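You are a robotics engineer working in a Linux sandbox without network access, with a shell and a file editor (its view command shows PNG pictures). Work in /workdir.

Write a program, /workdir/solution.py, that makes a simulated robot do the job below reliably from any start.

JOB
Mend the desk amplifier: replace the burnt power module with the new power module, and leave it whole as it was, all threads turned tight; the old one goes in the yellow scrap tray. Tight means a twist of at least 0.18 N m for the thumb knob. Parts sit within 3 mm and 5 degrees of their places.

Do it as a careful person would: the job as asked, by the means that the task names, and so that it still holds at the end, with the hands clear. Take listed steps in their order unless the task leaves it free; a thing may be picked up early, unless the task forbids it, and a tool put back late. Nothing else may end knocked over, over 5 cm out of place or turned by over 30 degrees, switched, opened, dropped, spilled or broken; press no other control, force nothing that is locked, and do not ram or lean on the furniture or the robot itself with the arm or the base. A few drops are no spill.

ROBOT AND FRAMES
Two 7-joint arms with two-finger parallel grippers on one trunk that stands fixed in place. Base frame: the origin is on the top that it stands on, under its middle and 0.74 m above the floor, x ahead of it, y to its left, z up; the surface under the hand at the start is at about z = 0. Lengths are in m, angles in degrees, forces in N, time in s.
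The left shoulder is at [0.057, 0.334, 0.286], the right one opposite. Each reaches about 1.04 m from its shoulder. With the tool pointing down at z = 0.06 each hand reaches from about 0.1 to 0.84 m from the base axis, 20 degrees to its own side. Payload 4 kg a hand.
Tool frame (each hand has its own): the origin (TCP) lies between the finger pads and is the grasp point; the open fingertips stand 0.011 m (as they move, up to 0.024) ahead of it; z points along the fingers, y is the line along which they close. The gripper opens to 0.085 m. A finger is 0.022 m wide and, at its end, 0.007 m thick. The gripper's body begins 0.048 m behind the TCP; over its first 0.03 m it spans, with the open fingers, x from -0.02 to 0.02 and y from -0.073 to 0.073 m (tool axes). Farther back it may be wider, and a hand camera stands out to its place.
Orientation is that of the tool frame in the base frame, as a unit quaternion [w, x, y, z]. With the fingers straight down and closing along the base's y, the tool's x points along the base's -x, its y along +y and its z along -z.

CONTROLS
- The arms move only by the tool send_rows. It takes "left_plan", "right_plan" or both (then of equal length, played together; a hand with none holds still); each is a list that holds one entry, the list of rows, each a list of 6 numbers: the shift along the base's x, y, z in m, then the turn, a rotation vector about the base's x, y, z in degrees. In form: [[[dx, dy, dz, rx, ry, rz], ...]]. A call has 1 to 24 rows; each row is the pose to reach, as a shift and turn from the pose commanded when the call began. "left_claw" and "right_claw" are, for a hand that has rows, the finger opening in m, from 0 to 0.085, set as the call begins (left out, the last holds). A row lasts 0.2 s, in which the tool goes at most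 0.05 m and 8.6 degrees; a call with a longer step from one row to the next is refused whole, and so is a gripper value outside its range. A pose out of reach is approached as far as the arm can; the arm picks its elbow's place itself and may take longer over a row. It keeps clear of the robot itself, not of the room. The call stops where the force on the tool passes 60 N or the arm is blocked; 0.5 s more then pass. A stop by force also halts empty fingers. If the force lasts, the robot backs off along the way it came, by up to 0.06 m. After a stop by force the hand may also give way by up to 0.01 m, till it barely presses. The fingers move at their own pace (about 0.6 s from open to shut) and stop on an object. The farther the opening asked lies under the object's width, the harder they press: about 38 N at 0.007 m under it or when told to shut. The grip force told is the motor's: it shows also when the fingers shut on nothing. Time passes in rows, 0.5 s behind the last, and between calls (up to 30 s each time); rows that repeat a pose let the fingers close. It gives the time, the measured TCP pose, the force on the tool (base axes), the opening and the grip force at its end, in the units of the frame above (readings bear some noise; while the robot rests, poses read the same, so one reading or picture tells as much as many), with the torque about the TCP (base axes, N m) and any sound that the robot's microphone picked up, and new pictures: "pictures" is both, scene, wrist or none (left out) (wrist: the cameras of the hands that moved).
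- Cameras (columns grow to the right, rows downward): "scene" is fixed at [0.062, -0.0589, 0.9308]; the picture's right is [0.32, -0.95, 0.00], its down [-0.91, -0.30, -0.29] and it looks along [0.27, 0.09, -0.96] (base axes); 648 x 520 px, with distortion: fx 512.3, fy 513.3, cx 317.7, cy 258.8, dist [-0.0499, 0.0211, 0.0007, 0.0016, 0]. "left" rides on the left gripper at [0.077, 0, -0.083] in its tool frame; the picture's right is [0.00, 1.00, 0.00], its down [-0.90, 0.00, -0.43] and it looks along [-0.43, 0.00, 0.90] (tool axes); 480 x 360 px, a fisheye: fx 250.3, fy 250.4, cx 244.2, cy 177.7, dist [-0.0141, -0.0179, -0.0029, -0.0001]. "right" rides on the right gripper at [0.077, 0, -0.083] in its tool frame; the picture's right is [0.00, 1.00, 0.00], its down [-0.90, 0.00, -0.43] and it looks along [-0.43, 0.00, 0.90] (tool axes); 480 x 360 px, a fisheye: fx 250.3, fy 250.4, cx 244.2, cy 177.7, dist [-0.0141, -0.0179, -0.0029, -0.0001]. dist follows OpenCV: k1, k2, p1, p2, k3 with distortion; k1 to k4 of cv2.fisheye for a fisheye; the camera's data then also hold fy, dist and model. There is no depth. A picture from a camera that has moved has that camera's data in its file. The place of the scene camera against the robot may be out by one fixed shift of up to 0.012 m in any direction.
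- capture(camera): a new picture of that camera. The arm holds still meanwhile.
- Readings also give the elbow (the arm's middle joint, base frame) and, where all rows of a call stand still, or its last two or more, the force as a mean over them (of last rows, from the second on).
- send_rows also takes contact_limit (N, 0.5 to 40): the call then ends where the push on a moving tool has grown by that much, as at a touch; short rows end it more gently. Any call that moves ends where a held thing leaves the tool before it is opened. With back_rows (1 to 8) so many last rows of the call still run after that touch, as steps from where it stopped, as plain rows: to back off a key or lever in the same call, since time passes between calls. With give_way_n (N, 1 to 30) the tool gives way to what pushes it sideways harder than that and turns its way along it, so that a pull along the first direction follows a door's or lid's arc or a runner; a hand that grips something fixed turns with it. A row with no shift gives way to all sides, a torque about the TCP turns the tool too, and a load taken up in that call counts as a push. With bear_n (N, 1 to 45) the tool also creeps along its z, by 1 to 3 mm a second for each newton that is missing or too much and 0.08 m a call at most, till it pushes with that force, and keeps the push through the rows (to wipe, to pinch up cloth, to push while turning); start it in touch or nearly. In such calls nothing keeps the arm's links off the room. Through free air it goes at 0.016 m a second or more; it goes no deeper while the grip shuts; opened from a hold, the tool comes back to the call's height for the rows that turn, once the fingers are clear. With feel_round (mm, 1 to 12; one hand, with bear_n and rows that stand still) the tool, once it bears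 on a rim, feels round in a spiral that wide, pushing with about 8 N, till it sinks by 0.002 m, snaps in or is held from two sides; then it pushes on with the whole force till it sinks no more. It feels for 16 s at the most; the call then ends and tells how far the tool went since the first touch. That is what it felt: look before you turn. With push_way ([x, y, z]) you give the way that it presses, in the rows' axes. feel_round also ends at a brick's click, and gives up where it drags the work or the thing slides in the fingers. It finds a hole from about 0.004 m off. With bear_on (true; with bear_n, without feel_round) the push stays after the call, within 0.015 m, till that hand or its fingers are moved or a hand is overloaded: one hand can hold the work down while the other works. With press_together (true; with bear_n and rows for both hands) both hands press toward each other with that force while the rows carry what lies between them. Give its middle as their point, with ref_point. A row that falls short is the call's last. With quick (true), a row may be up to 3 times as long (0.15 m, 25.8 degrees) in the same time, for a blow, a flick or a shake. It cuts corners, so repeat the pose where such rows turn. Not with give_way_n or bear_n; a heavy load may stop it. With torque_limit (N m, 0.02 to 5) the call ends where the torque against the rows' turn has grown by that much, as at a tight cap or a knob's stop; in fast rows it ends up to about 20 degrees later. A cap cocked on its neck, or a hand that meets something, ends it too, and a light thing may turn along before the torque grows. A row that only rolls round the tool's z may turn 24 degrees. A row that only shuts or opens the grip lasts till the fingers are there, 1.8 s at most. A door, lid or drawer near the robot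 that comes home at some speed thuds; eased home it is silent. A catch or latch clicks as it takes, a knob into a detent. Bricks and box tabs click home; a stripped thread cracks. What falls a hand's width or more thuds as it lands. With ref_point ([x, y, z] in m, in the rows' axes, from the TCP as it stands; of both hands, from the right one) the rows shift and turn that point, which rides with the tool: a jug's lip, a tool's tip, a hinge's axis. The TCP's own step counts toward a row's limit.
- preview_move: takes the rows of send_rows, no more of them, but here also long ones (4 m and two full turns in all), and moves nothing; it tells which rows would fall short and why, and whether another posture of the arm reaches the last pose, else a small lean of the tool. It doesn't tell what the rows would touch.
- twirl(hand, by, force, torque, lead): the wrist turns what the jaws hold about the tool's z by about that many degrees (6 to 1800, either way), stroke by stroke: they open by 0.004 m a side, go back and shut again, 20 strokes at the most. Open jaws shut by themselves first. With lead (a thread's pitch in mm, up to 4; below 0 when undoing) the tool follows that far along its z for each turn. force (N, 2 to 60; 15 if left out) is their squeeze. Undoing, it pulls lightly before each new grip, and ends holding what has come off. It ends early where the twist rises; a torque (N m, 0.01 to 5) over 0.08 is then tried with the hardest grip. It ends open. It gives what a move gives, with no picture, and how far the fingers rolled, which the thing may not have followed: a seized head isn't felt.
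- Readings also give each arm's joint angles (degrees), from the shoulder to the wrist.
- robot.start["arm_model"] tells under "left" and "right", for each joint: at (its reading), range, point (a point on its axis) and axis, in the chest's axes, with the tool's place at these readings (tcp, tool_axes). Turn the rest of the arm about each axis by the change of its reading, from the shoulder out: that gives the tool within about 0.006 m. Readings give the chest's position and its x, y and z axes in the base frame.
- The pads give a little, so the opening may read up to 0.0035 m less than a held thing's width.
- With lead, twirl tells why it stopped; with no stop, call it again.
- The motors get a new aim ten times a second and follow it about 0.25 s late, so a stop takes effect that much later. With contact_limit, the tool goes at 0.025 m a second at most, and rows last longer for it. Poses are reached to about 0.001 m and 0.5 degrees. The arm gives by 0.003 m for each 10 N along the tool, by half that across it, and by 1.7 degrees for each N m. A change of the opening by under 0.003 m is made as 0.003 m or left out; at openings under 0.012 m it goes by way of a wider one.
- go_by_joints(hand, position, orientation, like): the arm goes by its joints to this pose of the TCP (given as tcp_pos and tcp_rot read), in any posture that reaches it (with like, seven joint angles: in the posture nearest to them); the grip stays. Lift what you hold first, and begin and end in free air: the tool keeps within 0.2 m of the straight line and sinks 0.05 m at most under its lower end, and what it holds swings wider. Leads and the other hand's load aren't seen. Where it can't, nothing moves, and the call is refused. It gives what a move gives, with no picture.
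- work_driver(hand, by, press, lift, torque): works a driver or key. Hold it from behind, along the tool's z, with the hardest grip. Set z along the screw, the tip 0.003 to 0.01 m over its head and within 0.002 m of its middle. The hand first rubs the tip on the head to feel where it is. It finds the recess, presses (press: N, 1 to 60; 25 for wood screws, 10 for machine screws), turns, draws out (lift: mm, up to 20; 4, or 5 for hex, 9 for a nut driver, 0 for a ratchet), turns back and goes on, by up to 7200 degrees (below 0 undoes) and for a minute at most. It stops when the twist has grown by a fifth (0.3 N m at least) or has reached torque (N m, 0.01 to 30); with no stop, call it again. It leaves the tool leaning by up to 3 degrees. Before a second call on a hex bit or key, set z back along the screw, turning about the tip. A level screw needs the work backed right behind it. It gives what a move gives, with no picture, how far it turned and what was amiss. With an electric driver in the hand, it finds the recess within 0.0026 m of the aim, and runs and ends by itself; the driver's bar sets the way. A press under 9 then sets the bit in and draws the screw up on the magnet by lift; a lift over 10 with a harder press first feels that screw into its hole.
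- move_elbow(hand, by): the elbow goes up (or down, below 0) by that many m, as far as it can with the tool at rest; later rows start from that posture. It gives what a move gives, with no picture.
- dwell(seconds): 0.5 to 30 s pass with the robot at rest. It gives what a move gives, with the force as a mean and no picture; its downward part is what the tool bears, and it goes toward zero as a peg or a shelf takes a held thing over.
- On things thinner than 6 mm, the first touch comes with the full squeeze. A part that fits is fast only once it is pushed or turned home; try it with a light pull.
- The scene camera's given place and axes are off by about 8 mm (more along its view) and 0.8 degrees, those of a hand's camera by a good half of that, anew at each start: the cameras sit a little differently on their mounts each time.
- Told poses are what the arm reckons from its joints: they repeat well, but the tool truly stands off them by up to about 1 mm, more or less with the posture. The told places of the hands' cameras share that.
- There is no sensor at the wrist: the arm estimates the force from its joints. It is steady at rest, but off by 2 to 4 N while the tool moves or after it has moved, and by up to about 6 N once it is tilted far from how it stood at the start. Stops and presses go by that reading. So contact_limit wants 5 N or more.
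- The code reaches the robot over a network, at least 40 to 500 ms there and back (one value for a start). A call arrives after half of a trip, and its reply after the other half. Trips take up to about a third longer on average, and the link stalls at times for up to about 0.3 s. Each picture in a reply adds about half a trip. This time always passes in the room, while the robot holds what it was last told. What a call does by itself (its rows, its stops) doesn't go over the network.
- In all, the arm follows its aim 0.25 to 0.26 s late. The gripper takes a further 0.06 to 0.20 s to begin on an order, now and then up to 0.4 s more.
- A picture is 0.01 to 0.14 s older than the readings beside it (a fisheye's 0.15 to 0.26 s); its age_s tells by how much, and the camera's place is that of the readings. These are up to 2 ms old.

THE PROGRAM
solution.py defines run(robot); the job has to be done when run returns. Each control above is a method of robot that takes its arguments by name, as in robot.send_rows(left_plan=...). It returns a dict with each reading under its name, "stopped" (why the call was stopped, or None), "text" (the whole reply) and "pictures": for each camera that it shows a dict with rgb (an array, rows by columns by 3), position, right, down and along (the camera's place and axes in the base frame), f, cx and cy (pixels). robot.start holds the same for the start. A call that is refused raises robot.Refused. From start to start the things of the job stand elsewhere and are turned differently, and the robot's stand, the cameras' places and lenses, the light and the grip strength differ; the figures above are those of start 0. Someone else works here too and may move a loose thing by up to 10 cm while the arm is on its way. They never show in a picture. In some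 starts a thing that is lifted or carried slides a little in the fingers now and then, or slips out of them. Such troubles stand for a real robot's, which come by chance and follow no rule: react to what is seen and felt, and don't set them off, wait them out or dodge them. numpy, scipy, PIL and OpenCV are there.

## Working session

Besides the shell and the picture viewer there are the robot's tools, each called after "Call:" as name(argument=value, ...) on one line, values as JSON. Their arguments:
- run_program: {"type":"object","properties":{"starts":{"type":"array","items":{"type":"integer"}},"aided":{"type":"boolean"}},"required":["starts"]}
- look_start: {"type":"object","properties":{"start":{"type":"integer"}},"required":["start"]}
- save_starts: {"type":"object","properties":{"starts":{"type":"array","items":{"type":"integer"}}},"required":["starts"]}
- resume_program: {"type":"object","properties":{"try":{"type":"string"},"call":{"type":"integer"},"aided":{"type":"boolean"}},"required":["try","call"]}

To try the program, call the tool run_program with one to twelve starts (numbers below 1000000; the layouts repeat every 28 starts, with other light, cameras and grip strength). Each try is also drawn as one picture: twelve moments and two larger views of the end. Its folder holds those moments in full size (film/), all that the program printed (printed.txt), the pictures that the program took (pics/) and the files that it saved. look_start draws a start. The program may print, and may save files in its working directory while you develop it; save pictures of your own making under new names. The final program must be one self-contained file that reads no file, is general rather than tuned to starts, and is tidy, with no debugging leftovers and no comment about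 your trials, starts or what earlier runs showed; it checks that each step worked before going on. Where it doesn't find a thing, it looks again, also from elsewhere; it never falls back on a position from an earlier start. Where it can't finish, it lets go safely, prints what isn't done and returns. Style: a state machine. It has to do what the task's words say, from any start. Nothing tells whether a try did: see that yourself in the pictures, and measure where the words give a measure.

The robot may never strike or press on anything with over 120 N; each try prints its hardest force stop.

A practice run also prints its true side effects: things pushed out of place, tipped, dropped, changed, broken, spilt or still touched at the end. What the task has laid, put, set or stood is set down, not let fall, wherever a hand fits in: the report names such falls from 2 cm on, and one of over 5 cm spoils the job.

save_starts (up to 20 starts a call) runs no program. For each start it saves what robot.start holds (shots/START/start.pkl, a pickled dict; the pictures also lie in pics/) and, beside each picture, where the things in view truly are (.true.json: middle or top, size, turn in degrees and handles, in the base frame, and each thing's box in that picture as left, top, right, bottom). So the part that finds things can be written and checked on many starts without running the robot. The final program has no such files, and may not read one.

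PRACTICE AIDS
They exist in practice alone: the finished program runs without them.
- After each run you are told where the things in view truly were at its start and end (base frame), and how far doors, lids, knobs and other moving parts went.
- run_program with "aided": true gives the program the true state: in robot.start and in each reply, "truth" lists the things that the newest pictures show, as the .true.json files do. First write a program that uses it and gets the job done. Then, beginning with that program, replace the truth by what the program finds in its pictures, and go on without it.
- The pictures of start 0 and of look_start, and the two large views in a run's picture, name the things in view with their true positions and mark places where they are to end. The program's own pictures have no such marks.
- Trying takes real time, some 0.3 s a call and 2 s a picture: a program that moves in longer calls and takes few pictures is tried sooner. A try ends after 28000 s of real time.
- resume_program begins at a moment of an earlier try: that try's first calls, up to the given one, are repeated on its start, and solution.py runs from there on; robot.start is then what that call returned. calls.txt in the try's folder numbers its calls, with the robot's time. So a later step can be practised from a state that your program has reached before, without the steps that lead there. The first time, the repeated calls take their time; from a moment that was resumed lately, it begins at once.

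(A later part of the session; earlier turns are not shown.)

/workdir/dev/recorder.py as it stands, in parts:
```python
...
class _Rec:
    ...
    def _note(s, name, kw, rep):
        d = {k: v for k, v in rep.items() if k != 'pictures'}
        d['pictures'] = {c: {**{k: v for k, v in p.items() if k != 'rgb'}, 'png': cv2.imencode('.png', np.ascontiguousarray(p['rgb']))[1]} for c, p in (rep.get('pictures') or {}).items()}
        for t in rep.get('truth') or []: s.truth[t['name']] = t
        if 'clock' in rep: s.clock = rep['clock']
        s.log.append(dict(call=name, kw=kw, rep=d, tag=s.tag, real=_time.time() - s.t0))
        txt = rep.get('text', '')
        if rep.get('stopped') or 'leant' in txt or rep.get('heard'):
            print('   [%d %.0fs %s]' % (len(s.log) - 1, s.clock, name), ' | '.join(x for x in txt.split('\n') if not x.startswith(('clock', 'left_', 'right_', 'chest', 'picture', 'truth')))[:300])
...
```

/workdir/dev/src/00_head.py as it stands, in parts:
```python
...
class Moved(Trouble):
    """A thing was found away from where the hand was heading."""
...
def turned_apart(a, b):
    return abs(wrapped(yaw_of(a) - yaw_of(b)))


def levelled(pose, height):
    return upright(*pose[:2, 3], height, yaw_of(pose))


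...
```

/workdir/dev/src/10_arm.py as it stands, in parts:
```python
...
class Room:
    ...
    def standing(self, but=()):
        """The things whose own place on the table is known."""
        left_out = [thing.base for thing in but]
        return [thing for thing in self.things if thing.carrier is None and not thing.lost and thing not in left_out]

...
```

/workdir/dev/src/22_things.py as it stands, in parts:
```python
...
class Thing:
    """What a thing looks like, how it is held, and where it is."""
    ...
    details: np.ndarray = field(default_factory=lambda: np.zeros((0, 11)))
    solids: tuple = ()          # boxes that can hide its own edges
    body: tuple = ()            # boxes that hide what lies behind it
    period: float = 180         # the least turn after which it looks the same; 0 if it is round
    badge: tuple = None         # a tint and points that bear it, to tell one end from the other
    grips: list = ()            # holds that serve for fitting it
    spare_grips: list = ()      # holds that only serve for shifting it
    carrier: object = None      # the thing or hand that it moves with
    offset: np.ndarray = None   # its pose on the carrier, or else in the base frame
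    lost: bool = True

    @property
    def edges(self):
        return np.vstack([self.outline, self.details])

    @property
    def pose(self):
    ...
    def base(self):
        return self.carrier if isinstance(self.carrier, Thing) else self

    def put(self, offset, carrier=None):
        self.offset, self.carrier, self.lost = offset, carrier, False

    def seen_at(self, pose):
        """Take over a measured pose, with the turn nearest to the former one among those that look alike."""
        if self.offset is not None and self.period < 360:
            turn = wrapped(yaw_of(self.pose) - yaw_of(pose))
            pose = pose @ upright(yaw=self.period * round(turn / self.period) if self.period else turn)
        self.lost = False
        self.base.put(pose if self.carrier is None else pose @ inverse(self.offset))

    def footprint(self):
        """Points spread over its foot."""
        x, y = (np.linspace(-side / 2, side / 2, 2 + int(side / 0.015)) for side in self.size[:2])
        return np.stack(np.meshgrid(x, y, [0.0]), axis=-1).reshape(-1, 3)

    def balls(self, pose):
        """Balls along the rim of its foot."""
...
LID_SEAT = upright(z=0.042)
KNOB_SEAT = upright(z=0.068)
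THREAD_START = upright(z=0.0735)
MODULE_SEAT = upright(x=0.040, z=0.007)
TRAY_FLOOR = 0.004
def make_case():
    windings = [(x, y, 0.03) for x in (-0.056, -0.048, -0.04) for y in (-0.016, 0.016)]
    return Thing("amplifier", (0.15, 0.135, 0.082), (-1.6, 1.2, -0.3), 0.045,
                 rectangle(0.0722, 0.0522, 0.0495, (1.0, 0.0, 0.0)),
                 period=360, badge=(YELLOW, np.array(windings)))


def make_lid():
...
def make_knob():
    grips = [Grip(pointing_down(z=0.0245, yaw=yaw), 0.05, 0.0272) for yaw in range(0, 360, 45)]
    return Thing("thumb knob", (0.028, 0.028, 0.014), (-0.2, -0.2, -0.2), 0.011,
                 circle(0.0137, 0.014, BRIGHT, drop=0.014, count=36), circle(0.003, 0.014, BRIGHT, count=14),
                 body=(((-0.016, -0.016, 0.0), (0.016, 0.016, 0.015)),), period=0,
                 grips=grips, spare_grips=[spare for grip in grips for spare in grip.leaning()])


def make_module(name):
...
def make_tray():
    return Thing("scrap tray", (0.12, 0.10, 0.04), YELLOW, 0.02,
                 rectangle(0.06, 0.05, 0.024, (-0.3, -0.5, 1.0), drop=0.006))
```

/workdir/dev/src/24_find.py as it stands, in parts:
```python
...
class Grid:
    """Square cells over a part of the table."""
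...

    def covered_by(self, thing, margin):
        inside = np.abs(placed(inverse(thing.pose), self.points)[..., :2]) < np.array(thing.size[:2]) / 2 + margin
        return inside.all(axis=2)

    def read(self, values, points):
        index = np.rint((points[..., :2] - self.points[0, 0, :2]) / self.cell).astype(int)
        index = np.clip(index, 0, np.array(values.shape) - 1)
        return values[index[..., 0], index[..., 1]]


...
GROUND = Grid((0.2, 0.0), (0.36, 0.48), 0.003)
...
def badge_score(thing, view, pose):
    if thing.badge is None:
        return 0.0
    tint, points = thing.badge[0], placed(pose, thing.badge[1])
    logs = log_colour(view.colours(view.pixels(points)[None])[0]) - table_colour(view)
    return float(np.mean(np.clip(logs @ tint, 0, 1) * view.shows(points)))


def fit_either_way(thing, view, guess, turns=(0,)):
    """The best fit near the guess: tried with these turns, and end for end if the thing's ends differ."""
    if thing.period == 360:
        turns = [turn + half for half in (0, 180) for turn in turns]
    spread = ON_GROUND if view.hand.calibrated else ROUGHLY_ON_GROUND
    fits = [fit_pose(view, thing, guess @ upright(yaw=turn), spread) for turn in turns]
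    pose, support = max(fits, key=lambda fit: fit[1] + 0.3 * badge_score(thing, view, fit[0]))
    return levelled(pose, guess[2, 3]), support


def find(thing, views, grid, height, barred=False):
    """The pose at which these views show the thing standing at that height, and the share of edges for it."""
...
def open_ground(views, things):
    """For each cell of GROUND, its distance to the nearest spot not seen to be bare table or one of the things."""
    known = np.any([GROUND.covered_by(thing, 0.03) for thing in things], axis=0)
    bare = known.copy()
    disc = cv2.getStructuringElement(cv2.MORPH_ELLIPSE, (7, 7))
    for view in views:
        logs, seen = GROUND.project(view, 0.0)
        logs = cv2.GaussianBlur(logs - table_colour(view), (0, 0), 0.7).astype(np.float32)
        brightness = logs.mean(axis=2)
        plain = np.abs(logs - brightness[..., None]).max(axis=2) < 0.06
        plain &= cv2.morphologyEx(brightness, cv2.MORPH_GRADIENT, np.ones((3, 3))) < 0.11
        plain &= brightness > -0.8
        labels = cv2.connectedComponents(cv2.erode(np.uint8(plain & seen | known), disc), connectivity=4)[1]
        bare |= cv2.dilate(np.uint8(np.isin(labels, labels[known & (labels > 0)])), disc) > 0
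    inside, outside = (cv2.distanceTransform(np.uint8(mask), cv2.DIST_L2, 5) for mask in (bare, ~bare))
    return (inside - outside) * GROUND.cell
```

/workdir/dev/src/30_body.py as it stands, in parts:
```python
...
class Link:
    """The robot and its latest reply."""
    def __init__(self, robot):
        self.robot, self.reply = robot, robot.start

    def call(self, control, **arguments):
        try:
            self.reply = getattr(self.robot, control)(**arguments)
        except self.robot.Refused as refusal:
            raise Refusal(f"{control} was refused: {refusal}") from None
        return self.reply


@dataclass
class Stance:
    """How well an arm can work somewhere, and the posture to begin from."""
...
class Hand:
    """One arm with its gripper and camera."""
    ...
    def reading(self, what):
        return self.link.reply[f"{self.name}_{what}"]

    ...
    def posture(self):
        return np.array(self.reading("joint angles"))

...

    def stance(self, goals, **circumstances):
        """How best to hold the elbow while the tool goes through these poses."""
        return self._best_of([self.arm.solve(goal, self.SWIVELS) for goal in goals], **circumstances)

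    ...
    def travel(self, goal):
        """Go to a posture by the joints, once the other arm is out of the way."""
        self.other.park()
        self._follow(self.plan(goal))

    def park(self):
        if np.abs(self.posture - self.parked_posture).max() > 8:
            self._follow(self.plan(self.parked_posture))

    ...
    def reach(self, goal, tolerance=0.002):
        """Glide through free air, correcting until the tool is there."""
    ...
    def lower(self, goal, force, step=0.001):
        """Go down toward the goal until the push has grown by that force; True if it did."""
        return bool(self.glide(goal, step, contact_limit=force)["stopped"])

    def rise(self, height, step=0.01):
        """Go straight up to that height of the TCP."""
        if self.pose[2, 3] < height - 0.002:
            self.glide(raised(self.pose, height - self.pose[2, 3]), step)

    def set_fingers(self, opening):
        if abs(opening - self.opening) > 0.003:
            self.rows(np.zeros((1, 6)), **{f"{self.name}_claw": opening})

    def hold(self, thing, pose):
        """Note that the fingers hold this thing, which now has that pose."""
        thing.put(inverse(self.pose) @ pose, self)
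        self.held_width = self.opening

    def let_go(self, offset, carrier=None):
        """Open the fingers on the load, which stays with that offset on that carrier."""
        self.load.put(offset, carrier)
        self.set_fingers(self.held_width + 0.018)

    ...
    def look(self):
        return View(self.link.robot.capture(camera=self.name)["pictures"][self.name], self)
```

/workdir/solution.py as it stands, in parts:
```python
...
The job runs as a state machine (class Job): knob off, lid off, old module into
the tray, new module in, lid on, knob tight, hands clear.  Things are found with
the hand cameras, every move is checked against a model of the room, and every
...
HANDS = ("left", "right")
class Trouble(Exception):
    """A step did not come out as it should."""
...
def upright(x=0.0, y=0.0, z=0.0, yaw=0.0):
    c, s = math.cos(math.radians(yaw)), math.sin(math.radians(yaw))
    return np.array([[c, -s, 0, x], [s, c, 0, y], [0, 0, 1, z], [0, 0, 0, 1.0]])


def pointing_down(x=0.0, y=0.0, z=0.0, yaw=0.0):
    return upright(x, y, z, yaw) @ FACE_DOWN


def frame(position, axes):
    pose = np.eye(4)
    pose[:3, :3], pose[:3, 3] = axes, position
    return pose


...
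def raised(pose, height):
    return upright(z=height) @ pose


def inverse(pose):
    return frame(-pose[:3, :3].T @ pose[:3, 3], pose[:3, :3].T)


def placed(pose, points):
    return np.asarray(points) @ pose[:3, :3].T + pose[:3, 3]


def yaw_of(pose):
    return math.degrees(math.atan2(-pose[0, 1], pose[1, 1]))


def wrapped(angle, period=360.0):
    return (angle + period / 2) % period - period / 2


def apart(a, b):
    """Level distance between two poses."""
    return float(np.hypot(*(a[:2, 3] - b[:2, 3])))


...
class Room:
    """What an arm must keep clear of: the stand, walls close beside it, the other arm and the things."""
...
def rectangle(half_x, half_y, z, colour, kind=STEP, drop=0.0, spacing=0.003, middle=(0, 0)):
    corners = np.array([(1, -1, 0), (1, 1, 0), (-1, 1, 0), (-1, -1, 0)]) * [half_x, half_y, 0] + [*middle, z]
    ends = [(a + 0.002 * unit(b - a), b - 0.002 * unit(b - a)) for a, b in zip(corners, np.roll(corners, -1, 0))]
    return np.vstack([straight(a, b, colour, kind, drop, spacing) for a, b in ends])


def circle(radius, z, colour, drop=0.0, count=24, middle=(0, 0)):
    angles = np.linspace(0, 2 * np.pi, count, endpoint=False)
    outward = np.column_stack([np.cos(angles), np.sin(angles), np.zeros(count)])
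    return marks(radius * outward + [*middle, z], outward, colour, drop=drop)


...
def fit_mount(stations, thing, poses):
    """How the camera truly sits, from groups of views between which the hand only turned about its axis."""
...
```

```bash
cd /workdir && python3 - <<'E'
def sub(f,a,b,n=1):
    s=open(f).read(); assert a in s,(f,a); open(f,'w').write(s.replace(a,b) if n==0 else s.replace(a,b,n))
f='dev/src/22_things.py'
sub(f,'    offset: np.ndarray = None   # its pose on the carrier, or else in the base frame','    offset: np.ndarray = field(default_factory=upright)     # its pose on the carrier, or else in the base frame')
sub(f,'if self.offset is not None and self.period < 360:','if self.period < 360:')
sub(f,'''    return Thing("amplifier", (0.15, 0.135, 0.082), (-1.6, 1.2, -0.3), 0.045,
                 rectangle(0.0722, 0.0522, 0.0495, (1.0, 0.0, 0.0)),
''','''    capacitors = [circle(0.007, 0.033, (-1.0, 0.0, 0.0), count=14, middle=(-0.004, y)) for y in (-0.034, 0.034)]
    return Thing("amplifier", (0.15, 0.135, 0.082), (-1.6, 1.2, -0.3), 0.045,
                 rectangle(0.0722, 0.0522, 0.0495, (1.0, 0.0, 0.0)), np.vstack(capacitors),
''')
f='dev/src/24_find.py'
sub(f,'''    pose, support = max(fits, key=lambda fit: fit[1] + 0.3 * badge_score(thing, view, fit[0]))
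''','''    pose, support = max(fits, key=lambda fit: fit[1] + 0.3 * badge_score(thing, view, fit[0])
                        - 2e-4 * turned_apart(fit[0], guess))
''')
f='dev/src/30_body.py'
sub(f,'''        self.robot, self.reply = robot, robot.start
''','''        self.robot, self.reply = robot, robot.start
        self.sounds = ""
''')
sub(f,'''        return self.reply


@dataclass
class Stance''','''        self.sounds += str(self.reply.get("heard") or "")
        return self.reply


@dataclass
class Stance''')
E
cat > dev/src/40_bench.py <<'E'
# ---------------------------------------------------------------- skills

HOVER = 0.095           # height of a thing's foot at which it clears everything on the table
LAST_LOOK = 0.03        # height above the goal from which the hand looks once more


def hovering(goal, pose):
    """The tool pose over the goal that lifts a thing of this pose to the hover height."""
    return raised(goal, HOVER - pose[2, 3])


class Bench:
    """The two hands, what is known about the things, and the skills to find and handle them."""

    LOOKOUTS = ((0.19, 0.0, 0.34), (0.22, -0.15, 0.28), (0.22, 0.15, 0.28))

    def __init__(self, robot):
        self.link = Link(robot)
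        self.case, self.lid, self.knob, self.tray = make_case(), make_lid(), make_knob(), make_tray()
        self.old, self.new = make_module("burnt module"), make_module("new module")
        self.lid.put(LID_SEAT, self.case)
        self.knob.put(KNOB_SEAT, self.case)
        self.old.put(MODULE_SEAT, self.case)
        self.room = Room([self.case, self.tray, self.lid, self.new, self.old, self.knob])
        self.hands = [Hand(self.link, self.room, name) for name in HANDS]
        self.hands[0].other, self.hands[1].other = self.hands[::-1]
        self.overviews = []

    def face_of(self, thing):
        """What shows where a thing is: for the amplifier and its parts, the lid or else the open case."""
        if thing.base is self.case:
            return self.lid if self.lid.carrier is self.case else self.case
        return thing.base

    # Looking

    def look_round(self, hand, spot, yaw=0.0, count=4):
        """Views from one spot, between which only the last joint turns, by quarter turns."""
        stance = hand.stance([pointing_down(*spot, yaw)])
        if not stance.usable:
            raise Trouble(f"the {hand.name} arm cannot reach its lookout")
        rolls = sorted(wrapped(stance.posture[6] + np.arange(0, 360, 90)), key=abs)[:count]
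        views = []
        for roll in sorted(np.clip(rolls, -168, 168), reverse=bool(hand.posture[6] > 0)):
            hand.travel(np.append(stance.posture[:6], roll))
            views.append(hand.look())
        return views

    def recognise(self, thing, views, near=False):
        """The pose of a thing in these views, where no other thing stands, and the share of edges for it."""
        grid = Grid(thing.pose[:2, 3], (0.2, 0.2), 0.002) if near else GROUND
        barred = np.zeros(grid.points.shape[:2], bool)
        for other in self.room.standing(but=[thing]):
            barred |= grid.covered_by(other, 0.005)
        if self.room.open_ground is not None:
            barred |= GROUND.read(self.room.open_ground, grid.points) < -0.03
        return find(thing, views, grid, thing.pose[2, 3], barred)

    def notice(self, thing, views, near=False):
        """Take over the thing's pose if the views show it; True if they do."""
        face = self.face_of(thing)
        pose = self.recognise(face, views, near)[0]
        if pose is not None:
            face.seen_at(pose)
        return pose is not None

    def search(self, thing):
        """Look over the whole table, from one lookout after the other."""
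        for spot in self.LOOKOUTS:
            hand = max(self.hands, key=lambda hand: hand.stance([pointing_down(*spot)]).merit)
            if self.notice(thing, self.look_round(hand, spot)):
                return
        raise Trouble(f"the {thing.name} is nowhere to be seen")

    def calibrate(self, hand, high_views):
        """Find how the hand's camera sits, on the closed amplifier seen from high up and from close by."""
        high_pose = self.lid.pose
        low_views = self.look_round(hand, (*high_pose[:2, 3], 0.14), count=3)
        if not self.notice(self.case, low_views, near=True):
            raise Trouble("the amplifier was not seen from close by")
        mount, support = fit_mount([high_views, low_views], self.lid, [high_pose, self.lid.pose])
        if support < 0.65:
            raise Trouble(f"the views of the {hand.name} camera do not agree")
        hand.mount, hand.calibrated = mount, True
        self.notice(self.case, low_views, near=True)

    def map_ground(self):
        self.room.open_ground = open_ground(self.overviews, self.room.standing())

    def track(self, hand, thing):
        """Look, and bring the thing's pose and the place of the hand's load up to date."""
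        view = hand.look()
        if hand.load is not None:
            self.check_hold(hand, view)
        face = self.face_of(thing)
        pose, support = fit_either_way(face, view, face.pose)
        if support < 0.75:
            pose, support = max((pose, support), self.recognise(face, [view], near=True), key=lambda fit: fit[1])
        if support < 0.55:
            thing.base.lost = True
            raise Trouble(f"the {thing.base.name} is no longer where it was")
        face.seen_at(pose)
        return view

    @staticmethod
    def check_hold(hand, view):
        pose, support = fit_load(view, hand.load)
        if support > 0.5:
            hand.hold(hand.load, pose)

    def home_in(self, hand, thing, goal, vantages):
        """Go to each vantage (back, up) from the goal, and look at the thing there until it is seen at rest."""
        for back, up in vantages:
            for _ in range(4):
                aim = goal()
                hand.reach(raised(aim @ upright(x=-back), up))
                self.track(hand, thing)
                if apart(goal(), aim) > 0.02 or turned_apart(goal(), aim) > 20:
                    raise Moved(f"the {thing.base.name} stands elsewhere now")
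                if apart(goal(), aim) < 0.002 and turned_apart(goal(), aim) < 2:
                    break
            else:
                raise Moved(f"the {thing.base.name} does not keep still")

    # Choosing

    def free_spots(self, thing, reserved=None):
        """Poses for a thing on the bare table, with their merits: well clear of all else, and not far off."""
        free = self.room.open_ground > 0
        for other in self.room.standing(but=[thing] if thing.carrier is None else []):
            free &= ~GROUND.covered_by(other.pose, other.size, 0.0)
        for hand in self.hands:
            free &= np.linalg.norm(GROUND.points[..., :2] - hand.arm.shoulder[:2], axis=2) > 0.08
        if reserved is not None:
            free &= ~GROUND.covered_by(*reserved, 0.01)
        clearance = cv2.distanceTransform(np.uint8(free), cv2.DIST_L2, 5) * GROUND.cell
        middles = GROUND.points[::4, ::4].reshape(-1, 3)
        yaws = np.arange(0, 180, 30)
        gaps = np.array([GROUND.read(clearance, middles[:, None] + placed(upright(yaw=yaw), thing.footprint())).min(1)
                         for yaw in yaws])
        merits = 2 * np.minimum(gaps, 0.05) - 0.15 * np.linalg.norm(middles - self.case.pose[:3, 3], axis=1)
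        merits[gaps < 0.008] = -np.inf
        spots = []
        while len(spots) < 24 and np.isfinite(merits.max()):
            turn, cell = np.unravel_index(merits.argmax(), merits.shape)
            spots += [(merits[turn, cell], upright(*middles[cell], yaws[turn] + half)) for half in (0, 180)]
            merits[:, np.linalg.norm(middles - middles[cell], axis=1) < 0.035] = -np.inf
        return spots

    def tray_spots(self):
        return [(0.0, self.tray.pose @ upright(z=TRAY_FLOOR, yaw=yaw)) for yaw in range(0, 360, 45)]

    @staticmethod
    def best_spot(hand, thing, offset, spots, touching=()):
        """Of these (merit, pose) pairs, the one to which the hand can best bring a thing held with that offset."""
        best = (-np.inf, None, Stance())
        for merit, pose in spots:
            goal = pose @ inverse(offset)
            stance = hand.stance([hovering(goal, pose), goal], touching=touching, opening=0.06,
                                 load=thing.balls(offset))
            if stance.usable:
                merit += stance.merit - 5e-5 * np.abs(stance.posture - hand.posture).max()
                best = max(best, (merit, pose, stance), key=lambda choice: choice[0])
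        return best

    def best_grip(self, thing, grips, spots, touching):
        """The hand, grip and stance that serve best to take a thing and bring it to one of the spots; or None."""
        choices = []
        for hand in self.hands:
            for grip in grips:
                goal = thing.pose @ grip.pose
                stance = hand.stance([hovering(goal, thing.pose), goal], touching=[thing], opening=grip.opening)
                if stance.usable:
                    effort = 1e-4 * np.abs(stance.posture - hand.posture).max()
                    choices.append((stance.merit - effort, hand, grip, stance))
        choices.sort(key=lambda choice: -choice[0])
        rated = [(merit + self.best_spot(hand, thing, inverse(grip.pose), spots, touching)[0], hand, grip, stance)
                 for merit, hand, grip, stance in choices[:10]]
        best = max(rated, key=lambda choice: choice[0], default=[-np.inf])
        return best[1:] if np.isfinite(best[0]) else None

    # Handling

    def fetch(self, thing, spots, touching=()):
        """Get the thing into a hand that can bring it to one of the spots; out of a cramped place, in two moves."""
        if isinstance(thing.carrier, Hand):
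            return thing.carrier
        choice = self.best_grip(thing, thing.grips, spots, [thing, *touching])
        if choice is not None:
            return self.pick(thing, *choice)
        choice = self.best_grip(thing, [*thing.grips, *thing.spare_grips], self.free_spots(thing), [thing])
        if choice is None:
            raise Trouble(f"no hand can get at the {thing.name}")
        self.put_aside(self.pick(thing, *choice))
        raise Moved(f"the {thing.name} was shifted to where it can be gripped")

    def pick(self, thing, hand, grip, stance):
        def goal():
            return thing.pose @ grip.pose

        hand.set_fingers(grip.opening)
        hand.travel(stance.posture)
        self.home_in(hand, thing, goal, [(0, HOVER - thing.pose[2, 3]), (0, LAST_LOOK)])
        hand.reach(raised(goal(), LAST_LOOK - 0.005), 0.0005)
        if hand.lower(goal(), 10, 0.003) and hand.pose[2, 3] > goal()[2, 3] + 0.002:
            raise Trouble(f"the fingers met something above the {thing.name}")
        hand.set_fingers(grip.width - 0.012)
        if abs(hand.opening - grip.width) > 0.003:
            hand.set_fingers(grip.opening)
            raise Trouble(f"the fingers did not close on the {thing.name} as they should")
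        shift = placed(inverse(hand.pose), goal()[:3, 3])
        hand.hold(thing, hand.pose @ upright(x=shift[0], z=shift[2]) @ inverse(grip.pose))
        hand.rise(hand.pose[2, 3] + 0.02, 0.002)
        hand.rise(hovering(hand.pose, thing.pose)[2, 3])
        self.check_hold(hand, hand.look())
        return hand

    def set_down(self, hand, pose, carrier=None):
        """Lower the load from above this pose until it rests there, let go and draw back."""
        thing = hand.load
        goal = pose @ inverse(thing.offset)
        if hand.lower(raised(goal, 0.012), 10, 0.005) and thing.pose[2, 3] > pose[2, 3] + 0.015:
            raise Trouble(f"something lies where the {thing.name} was to go")
        if not hand.lower(raised(goal, -0.006), 7):
            raise Trouble(f"the {thing.name} did not come to rest")
        rest = levelled(thing.pose, pose[2, 3])
        hand.let_go(rest if carrier is None else inverse(carrier.pose) @ rest, carrier)
        hand.rise(hovering(goal, pose)[2, 3])

    def put_aside(self, hand):
        """Set the load down on the bare table, leaving room for the lid if that is yet to come off."""
        thing, reserved = hand.load, None
        if self.lid.carrier is self.case and self.old.carrier is self.case:
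            reserved = next(((pose, self.lid.size) for _, pose in self.free_spots(self.lid)), None)
        _, pose, stance = self.best_spot(hand, thing, thing.offset, self.free_spots(thing, reserved))
        if pose is None:
            raise Trouble(f"there is no free spot for the {thing.name}")
        hand.travel(stance.posture)
        self.set_down(hand, pose)
        self.track(hand, thing)

    def bring_over(self, hand, seat, vantages, stance=None):
        """Carry the load over its seat on the amplifier and line it up by sight; gives the tool's goal."""
        thing = hand.load

        def goal():
            return self.case.pose @ seat @ inverse(thing.offset)

        way = [raised(goal() @ upright(x=-back), up) for back, up in vantages]
        stance = hand.stance([*way, goal()], touching=[self.case])
        if not stance.usable:
            raise Trouble(f"the {hand.name} hand cannot bring the {thing.name} to its place")
        hand.travel(stance.posture)
        self.home_in(hand, self.case, goal, vantages)
        hand.reach(raised(goal(), vantages[-1][1]), 0.0003)
        return goal()

    def settle_in(self, hand, goal, leeway, misses):
        """Lower the load until it is within leeway of the goal's height, trying again a little aside if it catches."""
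        for miss in [(0, 0, 0), *misses]:
            aim = goal @ upright(miss[0], miss[1], 0, miss[2])
            if any(miss):
                hand.rise(hand.pose[2, 3] + 0.005, 0.003)
                hand.reach(raised(aim, hand.pose[2, 3] - goal[2, 3]), 0.0003)
            if not hand.lower(raised(aim, -0.006), 8, 0.0012):
                break
            if hand.pose[2, 3] < goal[2, 3] + leeway:
                return
        raise Trouble(f"the {hand.load.name} did not go into its place")


def ring(radius, count):
    return [(radius * math.cos(angle), radius * math.sin(angle), 0) for angle in np.arange(count) * math.tau / count]


E
cat > dev/src/50_job.py <<'E'
# ---------------------------------------------------------------- the job

class State(Enum):
    SURVEY = "find the amplifier, the new module and the scrap tray"
    KNOB_OFF = "unscrew the thumb knob"
    LID_OFF = "take the lid off"
    OLD_OUT = "put the burnt module into the scrap tray"
    NEW_IN = "plug the new module in"
    LID_ON = "put the lid back on"
    KNOB_ON = "screw the thumb knob on tight"
    CLEAR = "draw the hands clear"
    DONE = "done"


class Job(Bench):
    """Each state is a method that does one step, checks it and names the next state."""

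    TRIES = 8
    TIGHT = 0.30            # N m as the wrist estimates it; safely above the 0.18 N m that are asked for

    def __init__(self, robot):
        super().__init__(robot)
        self.lid_seat = LID_SEAT

    def run(self):
        state, trouble = State.SURVEY, None
        tries = dict.fromkeys(State, 0)
        while state is not State.DONE:
            tries[state] += 1
            if tries[state] > self.TRIES:
                return self.give_up(state)
            try:
                if trouble is not None:
                    self.recover(trouble)
                state, trouble = getattr(self, state.name.lower())(), None
            except Trouble as error:
                trouble = error
                print(f"While trying to {state.value}: {trouble}.")
        print("The amplifier is mended.")

    def recover(self, trouble):
        """Draw back, empty the hands unless a thing has merely moved, and find again what is lost."""
        self.draw_back()
        for hand in self.hands:
            if hand.load is not None and not isinstance(trouble, Moved):
                self.put_aside(hand)
        for thing in self.room.things:
            if thing.lost and self.overviews:
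                self.search(thing)

    def draw_back(self):
        for hand in self.hands:
            hand.rise(0.13 if hand.load is None else hovering(hand.pose, hand.load.pose)[2, 3])

    def give_up(self, state):
        states = list(State)
        print("Not done: " + "; ".join(left.value for left in states[states.index(state):-2]) + ".")
        for hand in self.hands:
            try:
                self.draw_back()
                if hand.load is not None:
                    self.put_aside(hand)
                hand.park()
            except Trouble as trouble:
                print(f"While letting go: {trouble}.")

    # The states

    def survey(self):
        for hand in self.hands:
            hand.park()
        for number, hand in enumerate(self.hands):
            if not hand.calibrated:
                views = self.look_round(hand, self.LOOKOUTS[0], yaw=45 * number)
                if not self.notice(self.case, views):
                    raise Trouble("the amplifier was not seen")
                self.overviews += views
                for thing in (self.tray, self.new):
                    self.notice(thing, self.overviews)
                self.map_ground()
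                self.calibrate(hand, views)
        for thing in (self.tray, self.new):
            if not self.notice(thing, self.overviews):
                self.search(thing)
        self.map_ground()
        return State.KNOB_OFF

    def knob_off(self):
        knob, grip = self.knob, self.knob.grips[0]
        if knob.carrier is self.case:
            stances = {hand: self.twirl_stance(hand, grip.pose[2, 3], -1) for hand in self.hands}
            hand = max(self.hands, key=lambda hand: stances[hand].merit + 0.01 * (hand.pose[2, 3] < 0.2))
            if not stances[hand].usable:
                raise Trouble("no arm has room to turn the thumb knob")
            hand.set_fingers(grip.opening)
            hand.travel(stances[hand].posture)
            yaw = yaw_of(hand.pose)

            def goal():
                return upright(*knob.pose[:3, 3], yaw) @ grip.pose

            self.home_in(hand, self.case, goal, [(0, LAST_LOOK)])
            hand.reach(raised(goal(), LAST_LOOK - 0.01), 0.0005)
            if hand.lower(goal(), 10, 0.003) and hand.pose[2, 3] > goal()[2, 3] + 0.002:
                raise Trouble("the fingers met something above the thumb knob")
            self.twirl(hand, "come off", by=-1800, force=25, lead=-1.0)
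            hand.set_fingers(grip.width - 0.012)
            if abs(hand.opening - grip.width) > 0.003:
                raise Trouble("the thumb knob is not in the fingers")
            hand.hold(knob, hand.pose @ inverse(grip.pose))
            hand.rise(hovering(hand.pose, knob.pose)[2, 3], 0.002)
        if isinstance(knob.carrier, Hand):
            self.put_aside(knob.carrier)
        return State.LID_OFF

    def lid_off(self):
        if self.lid.carrier is not None:
            self.put_aside(self.fetch(self.lid, self.free_spots(self.lid)))
        return State.OLD_OUT

    def old_out(self):
        assumed = self.case.pose
        try:
            hand = self.fetch(self.old, self.tray_spots(), [self.tray])
        finally:
            if turned_apart(self.case.pose, assumed) > 90:
                self.lid_seat = self.lid_seat @ upright(yaw=180)
        _, pose, stance = self.best_spot(hand, self.old, self.old.offset, self.tray_spots(), [self.tray])
        if pose is None:
            raise Trouble(f"the {hand.name} hand cannot reach the tray")
        spot = inverse(self.tray.pose) @ pose
        hand.travel(stance.posture)
        self.home_in(hand, self.tray, lambda: self.tray.pose @ spot @ inverse(self.old.offset),
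                     [(0, HOVER - TRAY_FLOOR), (0, 0.06)])
        self.set_down(hand, self.tray.pose @ spot, self.tray)
        self.track(hand, self.tray)
        return State.NEW_IN

    def new_in(self):
        hand = self.fetch(self.new, [(0.0, self.case.pose @ MODULE_SEAT)], [self.case])
        goal = self.bring_over(hand, MODULE_SEAT, [(0, HOVER - MODULE_SEAT[2, 3]), (0, 0.05)])
        hand.reach(raised(goal, 0.02), 0.0003)
        self.link.sounds = ""
        self.settle_in(hand, goal, 0.004, ring(0.0012, 6) + ring(0.0024, 10))
        for force in (18, 28):
            if "snap" not in self.link.sounds:
                hand.lower(raised(hand.pose, -0.012), force, 0.0005)
        if "snap" not in self.link.sounds:
            raise Trouble("the new module did not snap home")
        hand.let_go(MODULE_SEAT, self.case)
        hand.rise(0.13)
        self.track(hand, self.case)
        return State.LID_ON

    def lid_on(self):
        hand = self.fetch(self.lid, [(0.0, self.case.pose @ self.lid_seat)], [self.case])
        goal = self.bring_over(hand, self.lid_seat, [(0.06, HOVER - LID_SEAT[2, 3])])
        hand.reach(raised(goal, 0.038), 0.0003)
        self.settle_in(hand, goal, 0.003, [(0, 0, 0.8), (0, 0, -0.8), *ring(0.0012, 6)])
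        hand.let_go(self.lid_seat, self.case)
        hand.rise(0.13)
        self.track(hand, self.case)
        return State.KNOB_ON

    def knob_on(self):
        knob = self.knob
        seats = [(0.0, self.case.pose @ KNOB_SEAT @ upright(yaw=yaw)) for yaw in (0, 90, 180, 270)]
        hand = self.fetch(knob, seats, [self.case])
        stance = self.twirl_stance(hand, -knob.offset[2, 3] + 2 * knob.offset[2, 3], 1)
        if not stance.usable:
            raise Trouble(f"the {hand.name} arm has no room to turn the thumb knob")
        hand.travel(stance.posture)
        yaw = yaw_of(hand.pose)

        def goal():
            stud = self.case.pose @ THREAD_START
            return pointing_down(*stud[:3, 3], yaw) @ frame(-knob.offset[:3, 3], np.eye(3))

        self.home_in(hand, self.case, goal, [(0, HOVER - THREAD_START[2, 3])])
        hand.reach(raised(goal(), 0.014), 0.0003)
        self.settle_in(hand, goal(), 0.003, ring(0.0015, 6) + ring(0.003, 10))
        knob.put(KNOB_SEAT, self.case)
        self.twirl(hand, "torque asked", by=1800, force=20, lead=1.0, torque=self.TIGHT)
        hand.set_fingers(knob.grips[0].opening)
        hand.rise(0.13)
        self.track(hand, self.case)
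        return State.CLEAR

    def clear(self):
        for hand in self.hands:
            hand.park()
        return State.DONE

    # Turning the knob

    def twirl_stance(self, hand, grip_height, way):
        spot = pointing_down(*self.case.pose[:2, 3], KNOB_SEAT[2, 3] + grip_height)
        return hand.twirl_stance(spot, LAST_LOOK, way, touching=[self.case], opening=0.05)

    def twirl(self, hand, end, **options):
        """Twirl until it stops for the reason given; gives how far the fingers rolled."""
        rolled = 0.0
        while abs(rolled) < 4500:
            reply = self.link.call("twirl", hand=hand.name, **options)
            rolled += reply["fingers rolled"]
            if end in (reply["stopped"] or ""):
                return rolled
            if reply["stopped"] or not reply["fingers rolled"]:
                raise Trouble(f"the turning stopped: {reply['stopped']}")
        raise Trouble("the thumb knob turns without end")


def run(robot):
    Job(robot).run()
E
python3 - <<'E'
def sub(f,a,b,n=1):
    s=open(f).read(); assert a in s,(f,a); open(f,'w').write(s.replace(a,b) if n==0 else s.replace(a,b,n))
f='/workdir/dev/src/24_find.py'
sub(f,'''    def covered_by(self, thing, margin):
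        inside = np.abs(placed(inverse(thing.pose), self.points)[..., :2]) < np.array(thing.size[:2]) / 2 + margin
        return inside.all(axis=2)
''','''    def covered_by(self, pose, size, margin=0.0):
        return np.all(np.abs(placed(inverse(pose), self.points)[..., :2]) < np.array(size[:2]) / 2 + margin, axis=2)
''')
sub(f,'GROUND.covered_by(thing, 0.03)','GROUND.covered_by(thing.pose, thing.size, 0.03)')
f='/workdir/dev/src/40_bench.py'
sub(f,'grid.covered_by(other, 0.005)','grid.covered_by(other.pose, other.size, 0.005)')
sub(f,'GROUND.covered_by(other.pose, other.size, 0.0)','GROUND.covered_by(other.pose, other.size)')
sub(f,'def bring_over(self, hand, seat, vantages, stance=None):','def bring_over(self, hand, seat, vantages):')
f='/workdir/dev/src/50_job.py'
sub(f,'-knob.offset[2, 3] + 2 * knob.offset[2, 3]','knob.offset[2, 3]')
E
cat >> dev/recorder.py <<'E'
# ---- dev-only tracing
def _d(p): return '(%.4f %.4f %.4f) y%.1f t%.1f' % (*p[:3, 3], yaw_of(p), np.degrees(np.arccos(np.clip(abs(p[2, 2]), -1, 1))))
_NAMES = {'amplifier': 'amplifier case', 'lid': 'amplifier lid', 'thumb knob': 'thumb knob', 'new module': 'new power module', 'burnt module': 'burnt power module', 'scrap tray': 'yellow scrap tray'}
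def _err(thing, pose):
    t = REC.truth.get(_NAMES[thing.name])
    if not t: return ''
    e = placed(upright(yaw=-yaw_of(pose)), pose[:3, 3] - [*t['centre'][:2], t['foot_top_z'][0]]) * 1e3
    return 'err(%.1f %.1f %.1f) %.0f tilt %s' % (*e, wrapped(yaw_of(pose) - t['yaw'], thing.period or 1), t.get('tilt'))
def _p(*a): print('[%d %.0fs]' % (len(REC.log) - 1, REC.clock), *a)
def _snapshot(job):
    st = dict(things={t.name: (t.offset.copy(), getattr(t.carrier, 'name', None), t.lost) for t in job.room.things},
              hands={h.name: (h.mount.copy(), h.calibrated, h.held_width) for h in job.hands},
              extra={k: v for k, v in vars(job).items() if isinstance(v, (int, float, bool, np.ndarray))})
    return st
def _wrap(cls, name, before=None, after=None):
    f = getattr(cls, name)
    def g(*a, **k):
        if before: before(*a, **k)
        r = f(*a, **k)
        if after: after(r, *a, **k)
        return r
    setattr(cls, name, g)
for _s in State:
    if _s is not State.DONE:
        def _b(job, _s=_s):
            REC.tag = _s.name; _p('=====', _s.name); REC.job = job
            REC.log[-1].setdefault('states', []).append((_s.name, _snapshot(job), job.room.open_ground))
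        _wrap(Job, _s.name.lower(), _b)
_LAST = {}
_few = fit_either_way
def fit_either_way(thing, view, *a):
    r = _few(thing, view, *a); _LAST.setdefault('first', r[1]); return r
_fl = fit_load
def fit_load(view, thing):
    p, s = _fl(view, thing)
    d = inverse(thing.offset) @ inverse(view.tool) @ p
    _p('  load', thing.name, 's%.2f' % s, 'change', (d[:3, 3] * 1e3).round(1), Rotation.from_matrix(d[:3, :3]).as_rotvec(degrees=True).round(1), _err(thing, p))
    return p, s
def _note_look(r, hand):
    job = getattr(REC, 'job', None)
    if job: REC.log[-1]['job'] = _snapshot(job)
_wrap(Hand, 'look', None, _note_look)
_wrap(Bench, 'track', lambda *a: _LAST.clear(), lambda r, b, h, t, *a: _p('  track', h.name[0], 'z%.3f' % h.pose[2, 3], b.face_of(t).name, 's%.2f' % _LAST.get('first', -1), _d(b.face_of(t).pose), _err(b.face_of(t), b.face_of(t).pose)))
_wrap(Bench, 'calibrate', None, lambda r, b, h, v: _p('  mount', h.name, (h.mount[:3, 3] * 1e3).round(1), _err(b.lid, b.lid.pose)))
_wrap(Bench, 'pick', lambda b, t, h, g, s: _p('  pick', t.name, h.name, _d(t.pose), _err(t, t.pose), 'grip', _d(g.pose), 'gap %.3f' % s.gap))
_wrap(Bench, 'set_down', lambda b, h, p, c=None: _p('  set_down', h.load.name, _d(p)))
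_wrap(Bench, 'search', lambda b, t: _p('  search', t.name), lambda r, b, t: _p('  found', t.name, _d(t.pose), _err(t, t.pose)))
_wrap(Hand, 'lower', None, lambda r, h, g, f, *a: r and _p('  contact', f, 'z %.4f' % h.pose[2, 3], 'load z %.4f' % h.load.pose[2, 3] if h.load else '', h.reading('force')))
_wrap(Job, 'twirl', None, lambda r, j, h, *a, **k: _p('  twirl', h.name, r, 'z %.4f' % h.pose[2, 3], h.posture))
E
sed -i "s/if rep.get('stopped') or 'leant' in txt or rep.get('heard'):/if (rep.get('stopped') and 'contact_limit' not in kw) or 'leant' in txt or rep.get('heard'):/" dev/recorder.py
cat > dev/build.sh <<'E'
#!/bin/bash
cd /workdir
if [ "$1" = final ]; then cat dev/src/*.py > solution.py; else cat dev/src/*.py dev/recorder.py $@ > solution.py; fi
python3 -c "import ast,sys; ast.parse(open('/workdir/solution.py').read())" && wc -l solution.py
E
chmod +x dev/build.sh; dev/build.sh; python3 -c "import solution"; python3 -m pyflakes solution.py 2>&1 | head
```

```text
1542 solution.py
python3.13: No module named pyflakes
```

```bash
cd /workdir && python3 - <<'E'
def sub(f,a,b,n=1):
    s=open(f).read(); assert a in s,(f,a); open(f,'w').write(s.replace(a,b) if n==0 else s.replace(a,b,n))
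f='dev/src/40_bench.py'
sub(f,'''    @staticmethod
    def check_hold(''','''    def look_at(self, thing):
        """Look straight down on a thing, with whichever hand gets there best."""
        choices = []
        for hand in self.hands:
            for yaw in range(0, 360, 90):
                stance = hand.stance([thing.pose @ pointing_down(z=0.16 - thing.pose[2, 3], yaw=yaw)])
                if stance.usable:
                    choices.append((stance.merit - hand.effort(stance), hand, stance))
        if not choices:
            raise Trouble(f"no hand can get above the {thing.name}")
        _, hand, stance = max(choices, key=lambda choice: choice[0])
        hand.travel(stance.posture)
        return self.track(hand, thing)

    @staticmethod
    def check_hold(''')
sub(f,"merit += stance.merit - 5e-5 * np.abs(stance.posture - hand.posture).max()","merit += stance.merit - hand.effort(stance) / 2")
sub(f,'''                    effort = 1e-4 * np.abs(stance.posture - hand.posture).max()
                    choices.append((stance.merit - effort, hand, grip, stance))
''','''                    choices.append((stance.merit - hand.effort(stance), hand, grip, stance))
''')
f='dev/src/30_body.py'
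sub(f,'''    def stance(self, goals''','''    def effort(self, stance):
        """What it takes from a stance's merit that this arm must get there and the other one out of the way."""
        moves = stance.posture - self.posture, self.other.parked_posture - self.other.posture
        return 1e-4 * np.abs(moves).max(axis=1).sum()

    def stance(self, goals''')
f='dev/src/50_job.py'
s=open(f).read()
a=s.index('    # The states')
s=s[:a]+'''    # The states

    def survey(self):
        for hand in self.hands:
            hand.park()
        lookout = self.LOOKOUTS[(self.tries[State.SURVEY] - 1) % len(self.LOOKOUTS)]
        for number, hand in enumerate(self.hands):
            if not hand.calibrated:
                views = self.look_round(hand, lookout, yaw=45 * number)
                if not self.notice(self.case, views):
                    raise Trouble("the amplifier was not seen")
                self.overviews += views
                for thing in (self.tray, self.new):
                    self.notice(thing, self.overviews)
                self.map_ground()
                self.calibrate(hand, views)
        for thing in (self.tray, self.new):
            if not self.notice(thing, self.overviews):
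                self.search(thing)
        self.map_ground()
        return State.KNOB_OFF

    def knob_off(self):
        knob, grip = self.knob, self.knob.grips[0]
        if knob.carrier is self.case:
            hand = self.straddle_knob(KNOB_SEAT, -1)
            self.twirl(hand, "come off", by=-1800, force=25, lead=-1.0)
            hand.set_fingers(grip.width - 0.012)
            if abs(hand.opening - grip.width) > 0.003:
                raise Trouble("the thumb knob is not in the fingers")
            hand.hold(knob, hand.pose @ inverse(grip.pose))
            hand.rise(hovering(hand.pose, knob.pose)[2, 3], 0.002)
        if isinstance(knob.carrier, Hand):
            self.put_aside(knob.carrier)
        return State.LID_OFF

    def lid_off(self):
        if self.lid.carrier is self.case:
            self.closed_pose = self.case.pose
        if self.lid.carrier is not None:
            self.put_aside(self.fetch(self.lid, self.free_spots(self.lid)))
        self.look_at(self.case)
        return State.OLD_OUT

    def old_out(self):
        hand = self.fetch(self.old, self.tray_spots(), [self.tray])
        _, pose, stance = self.best_spot(hand, self.old, self.old.offset, self.tray_spots(), [self.tray])
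        if pose is None:
            raise Trouble(f"the {hand.name} hand cannot reach the tray")
        spot = inverse(self.tray.pose) @ pose
        hand.travel(stance.posture)
        self.home_in(hand, self.tray, lambda: self.tray.pose @ spot @ inverse(self.old.offset),
                     [(0, HOVER - TRAY_FLOOR), (0, 0.06)])
        self.set_down(hand, self.tray.pose @ spot, self.tray)
        self.track(hand, self.tray)
        return State.NEW_IN

    def new_in(self):
        hand = self.fetch(self.new, [(0.0, self.case.pose @ MODULE_SEAT)], [self.case])
        goal = self.bring_over(hand, MODULE_SEAT, [(0, HOVER - MODULE_SEAT[2, 3]), (0, 0.05)])
        hand.reach(raised(goal, 0.02), 0.0003)
        self.link.sounds = ""
        self.settle_in(hand, goal, 0.004, ring(0.0012, 6) + ring(0.0024, 10))
        for force in (18, 28):
            if "snap" not in self.link.sounds:
                hand.lower(raised(hand.pose, -0.012), force, 0.0005)
        if "snap" not in self.link.sounds:
            raise Trouble("the new module did not snap home")
        hand.let_go(MODULE_SEAT, self.case)
        hand.rise(0.13)
        self.track(hand, self.case)
        return State.LID_ON

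    def lid_on(self):
        seat = LID_SEAT @ upright(yaw=180 * (turned_apart(self.case.pose, self.closed_pose) > 90))
        hand = self.fetch(self.lid, [(0.0, self.case.pose @ seat)], [self.case])
        goal = self.bring_over(hand, seat, [(0.06, HOVER - LID_SEAT[2, 3])])
        hand.reach(raised(goal, 0.038), 0.0003)
        self.settle_in(hand, goal, 0.003, [(0, 0, 0.8), (0, 0, -0.8), *ring(0.0012, 6)])
        hand.let_go(seat, self.case)
        hand.rise(0.13)
        self.track(hand, self.case)
        return State.KNOB_ON

    def knob_on(self):
        knob = self.knob
        seats = [(0.0, self.case.pose @ THREAD_START @ upright(yaw=yaw)) for yaw in (0, 90, 180, 270)]
        hand = self.fetch(knob, seats, [self.case])
        stance = self.twirl_stance(hand, THREAD_START, 1)
        if not stance.usable:
            raise Trouble(f"the {hand.name} arm has no room to turn the thumb knob")
        hand.travel(stance.posture)
        yaw = yaw_of(hand.pose)

        def goal():
            return pointing_down(*(self.case.pose @ THREAD_START)[:3, 3], yaw) @ upright(*-knob.offset[:3, 3])

        self.home_in(hand, self.case, goal, [(0, HOVER - THREAD_START[2, 3])])
        hand.reach(raised(goal(), 0.014), 0.0003)
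        self.settle_in(hand, goal(), 0.003, ring(0.0015, 6) + ring(0.003, 10))
        knob.put(KNOB_SEAT, self.case)
        self.link.call("twirl", hand=hand.name, by=360, force=20, lead=1.0, torque=0.08)
        hand.set_fingers(knob.grips[0].opening)
        hand.rise(0.125)
        return State.TIGHTEN

    def tighten(self):
        hand = self.straddle_knob(raised(THREAD_START, -0.001), 1)
        self.twirl(hand, "torque asked", by=1800, force=20, lead=1.0, torque=self.TIGHT)
        hand.set_fingers(self.knob.grips[0].opening)
        hand.rise(0.13)
        self.track(hand, self.case)
        return State.CLEAR

    def clear(self):
        for hand in self.hands:
            hand.park()
        return State.DONE

    # Turning the knob

    def twirl_stance(self, hand, seat, way):
        spot = self.case.pose @ seat @ self.knob.grips[0].pose
        return hand.twirl_stance(spot, LAST_LOOK, way, touching=[self.case], opening=0.05)

    def straddle_knob(self, seat, way):
        """Bring open fingers round the knob, which sits at that height on its stud; gives the hand."""
        grip = self.knob.grips[0]
        stances = {hand: self.twirl_stance(hand, seat, way) for hand in self.hands}
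        able = [hand for hand in self.hands if stances[hand].usable]
        if not able:
            raise Trouble("no arm has room to turn the thumb knob")
        hand = max(able, key=lambda hand: stances[hand].merit - hand.effort(stances[hand]))
        hand.set_fingers(grip.opening)
        hand.travel(stances[hand].posture)
        yaw = yaw_of(hand.pose)

        def goal():
            return upright(*(self.case.pose @ seat)[:3, 3], yaw) @ grip.pose

        self.home_in(hand, self.case, goal, [(0, LAST_LOOK)])
        self.come_down(hand, goal(), self.knob)
        return hand

    def twirl(self, hand, end, **options):
        """Twirl until it stops for the reason given; gives how far the fingers rolled."""
        rolled = 0.0
        while abs(rolled) < 4500:
            reply = self.link.call("twirl", hand=hand.name, **options)
            rolled += reply["fingers rolled"]
            if end in (reply["stopped"] or ""):
                return rolled
            if reply["stopped"] or not reply["fingers rolled"]:
                raise Trouble(f"the turning stopped: {reply['stopped']}")
        raise Trouble("the thumb knob turns without end")


def run(robot):
    Job(robot).run()
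'''
s=s.replace('''    KNOB_ON = "screw the thumb knob on tight"
''','''    KNOB_ON = "start the thumb knob on its thread"
    TIGHTEN = "turn the thumb knob tight"
''')
s=s.replace('''        self.lid_seat = LID_SEAT

    def run(self):
        state, trouble = State.SURVEY, None
        tries = dict.fromkeys(State, 0)
''','''        self.tries = dict.fromkeys(State, 0)
        self.closed_pose = None     # the closed case looks alike end for end; this is the way round first assumed

    def run(self, state=State.SURVEY):
        trouble = None
''').replace("            tries[state] += 1\n            if tries[state] >","            self.tries[state] += 1\n            if self.tries[state] >")
open(f,'w').write(s)
f='dev/src/40_bench.py'
sub(f,'''        hand.reach(raised(goal(), LAST_LOOK - 0.005), 0.0005)
        if hand.lower(goal(), 10, 0.003) and hand.pose[2, 3] > goal()[2, 3] + 0.002:
            raise Trouble(f"the fingers met something above the {thing.name}")
''','''        self.come_down(hand, goal(), thing)
''')
sub(f,'''    def set_down(self''','''    @staticmethod
    def come_down(hand, goal, thing):
        """Bring the open fingers from the last look down round the thing."""
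        hand.reach(raised(goal, LAST_LOOK - 0.005), 0.0005)
        if hand.lower(goal, 10, 0.003) and hand.pose[2, 3] > goal[2, 3] + 0.002:
            raise Trouble(f"the fingers met something above the {thing.name}")

    def set_down(self''')
E
dev/build.sh && python3 -c "import solution"
```

```text
1577 solution.py
```

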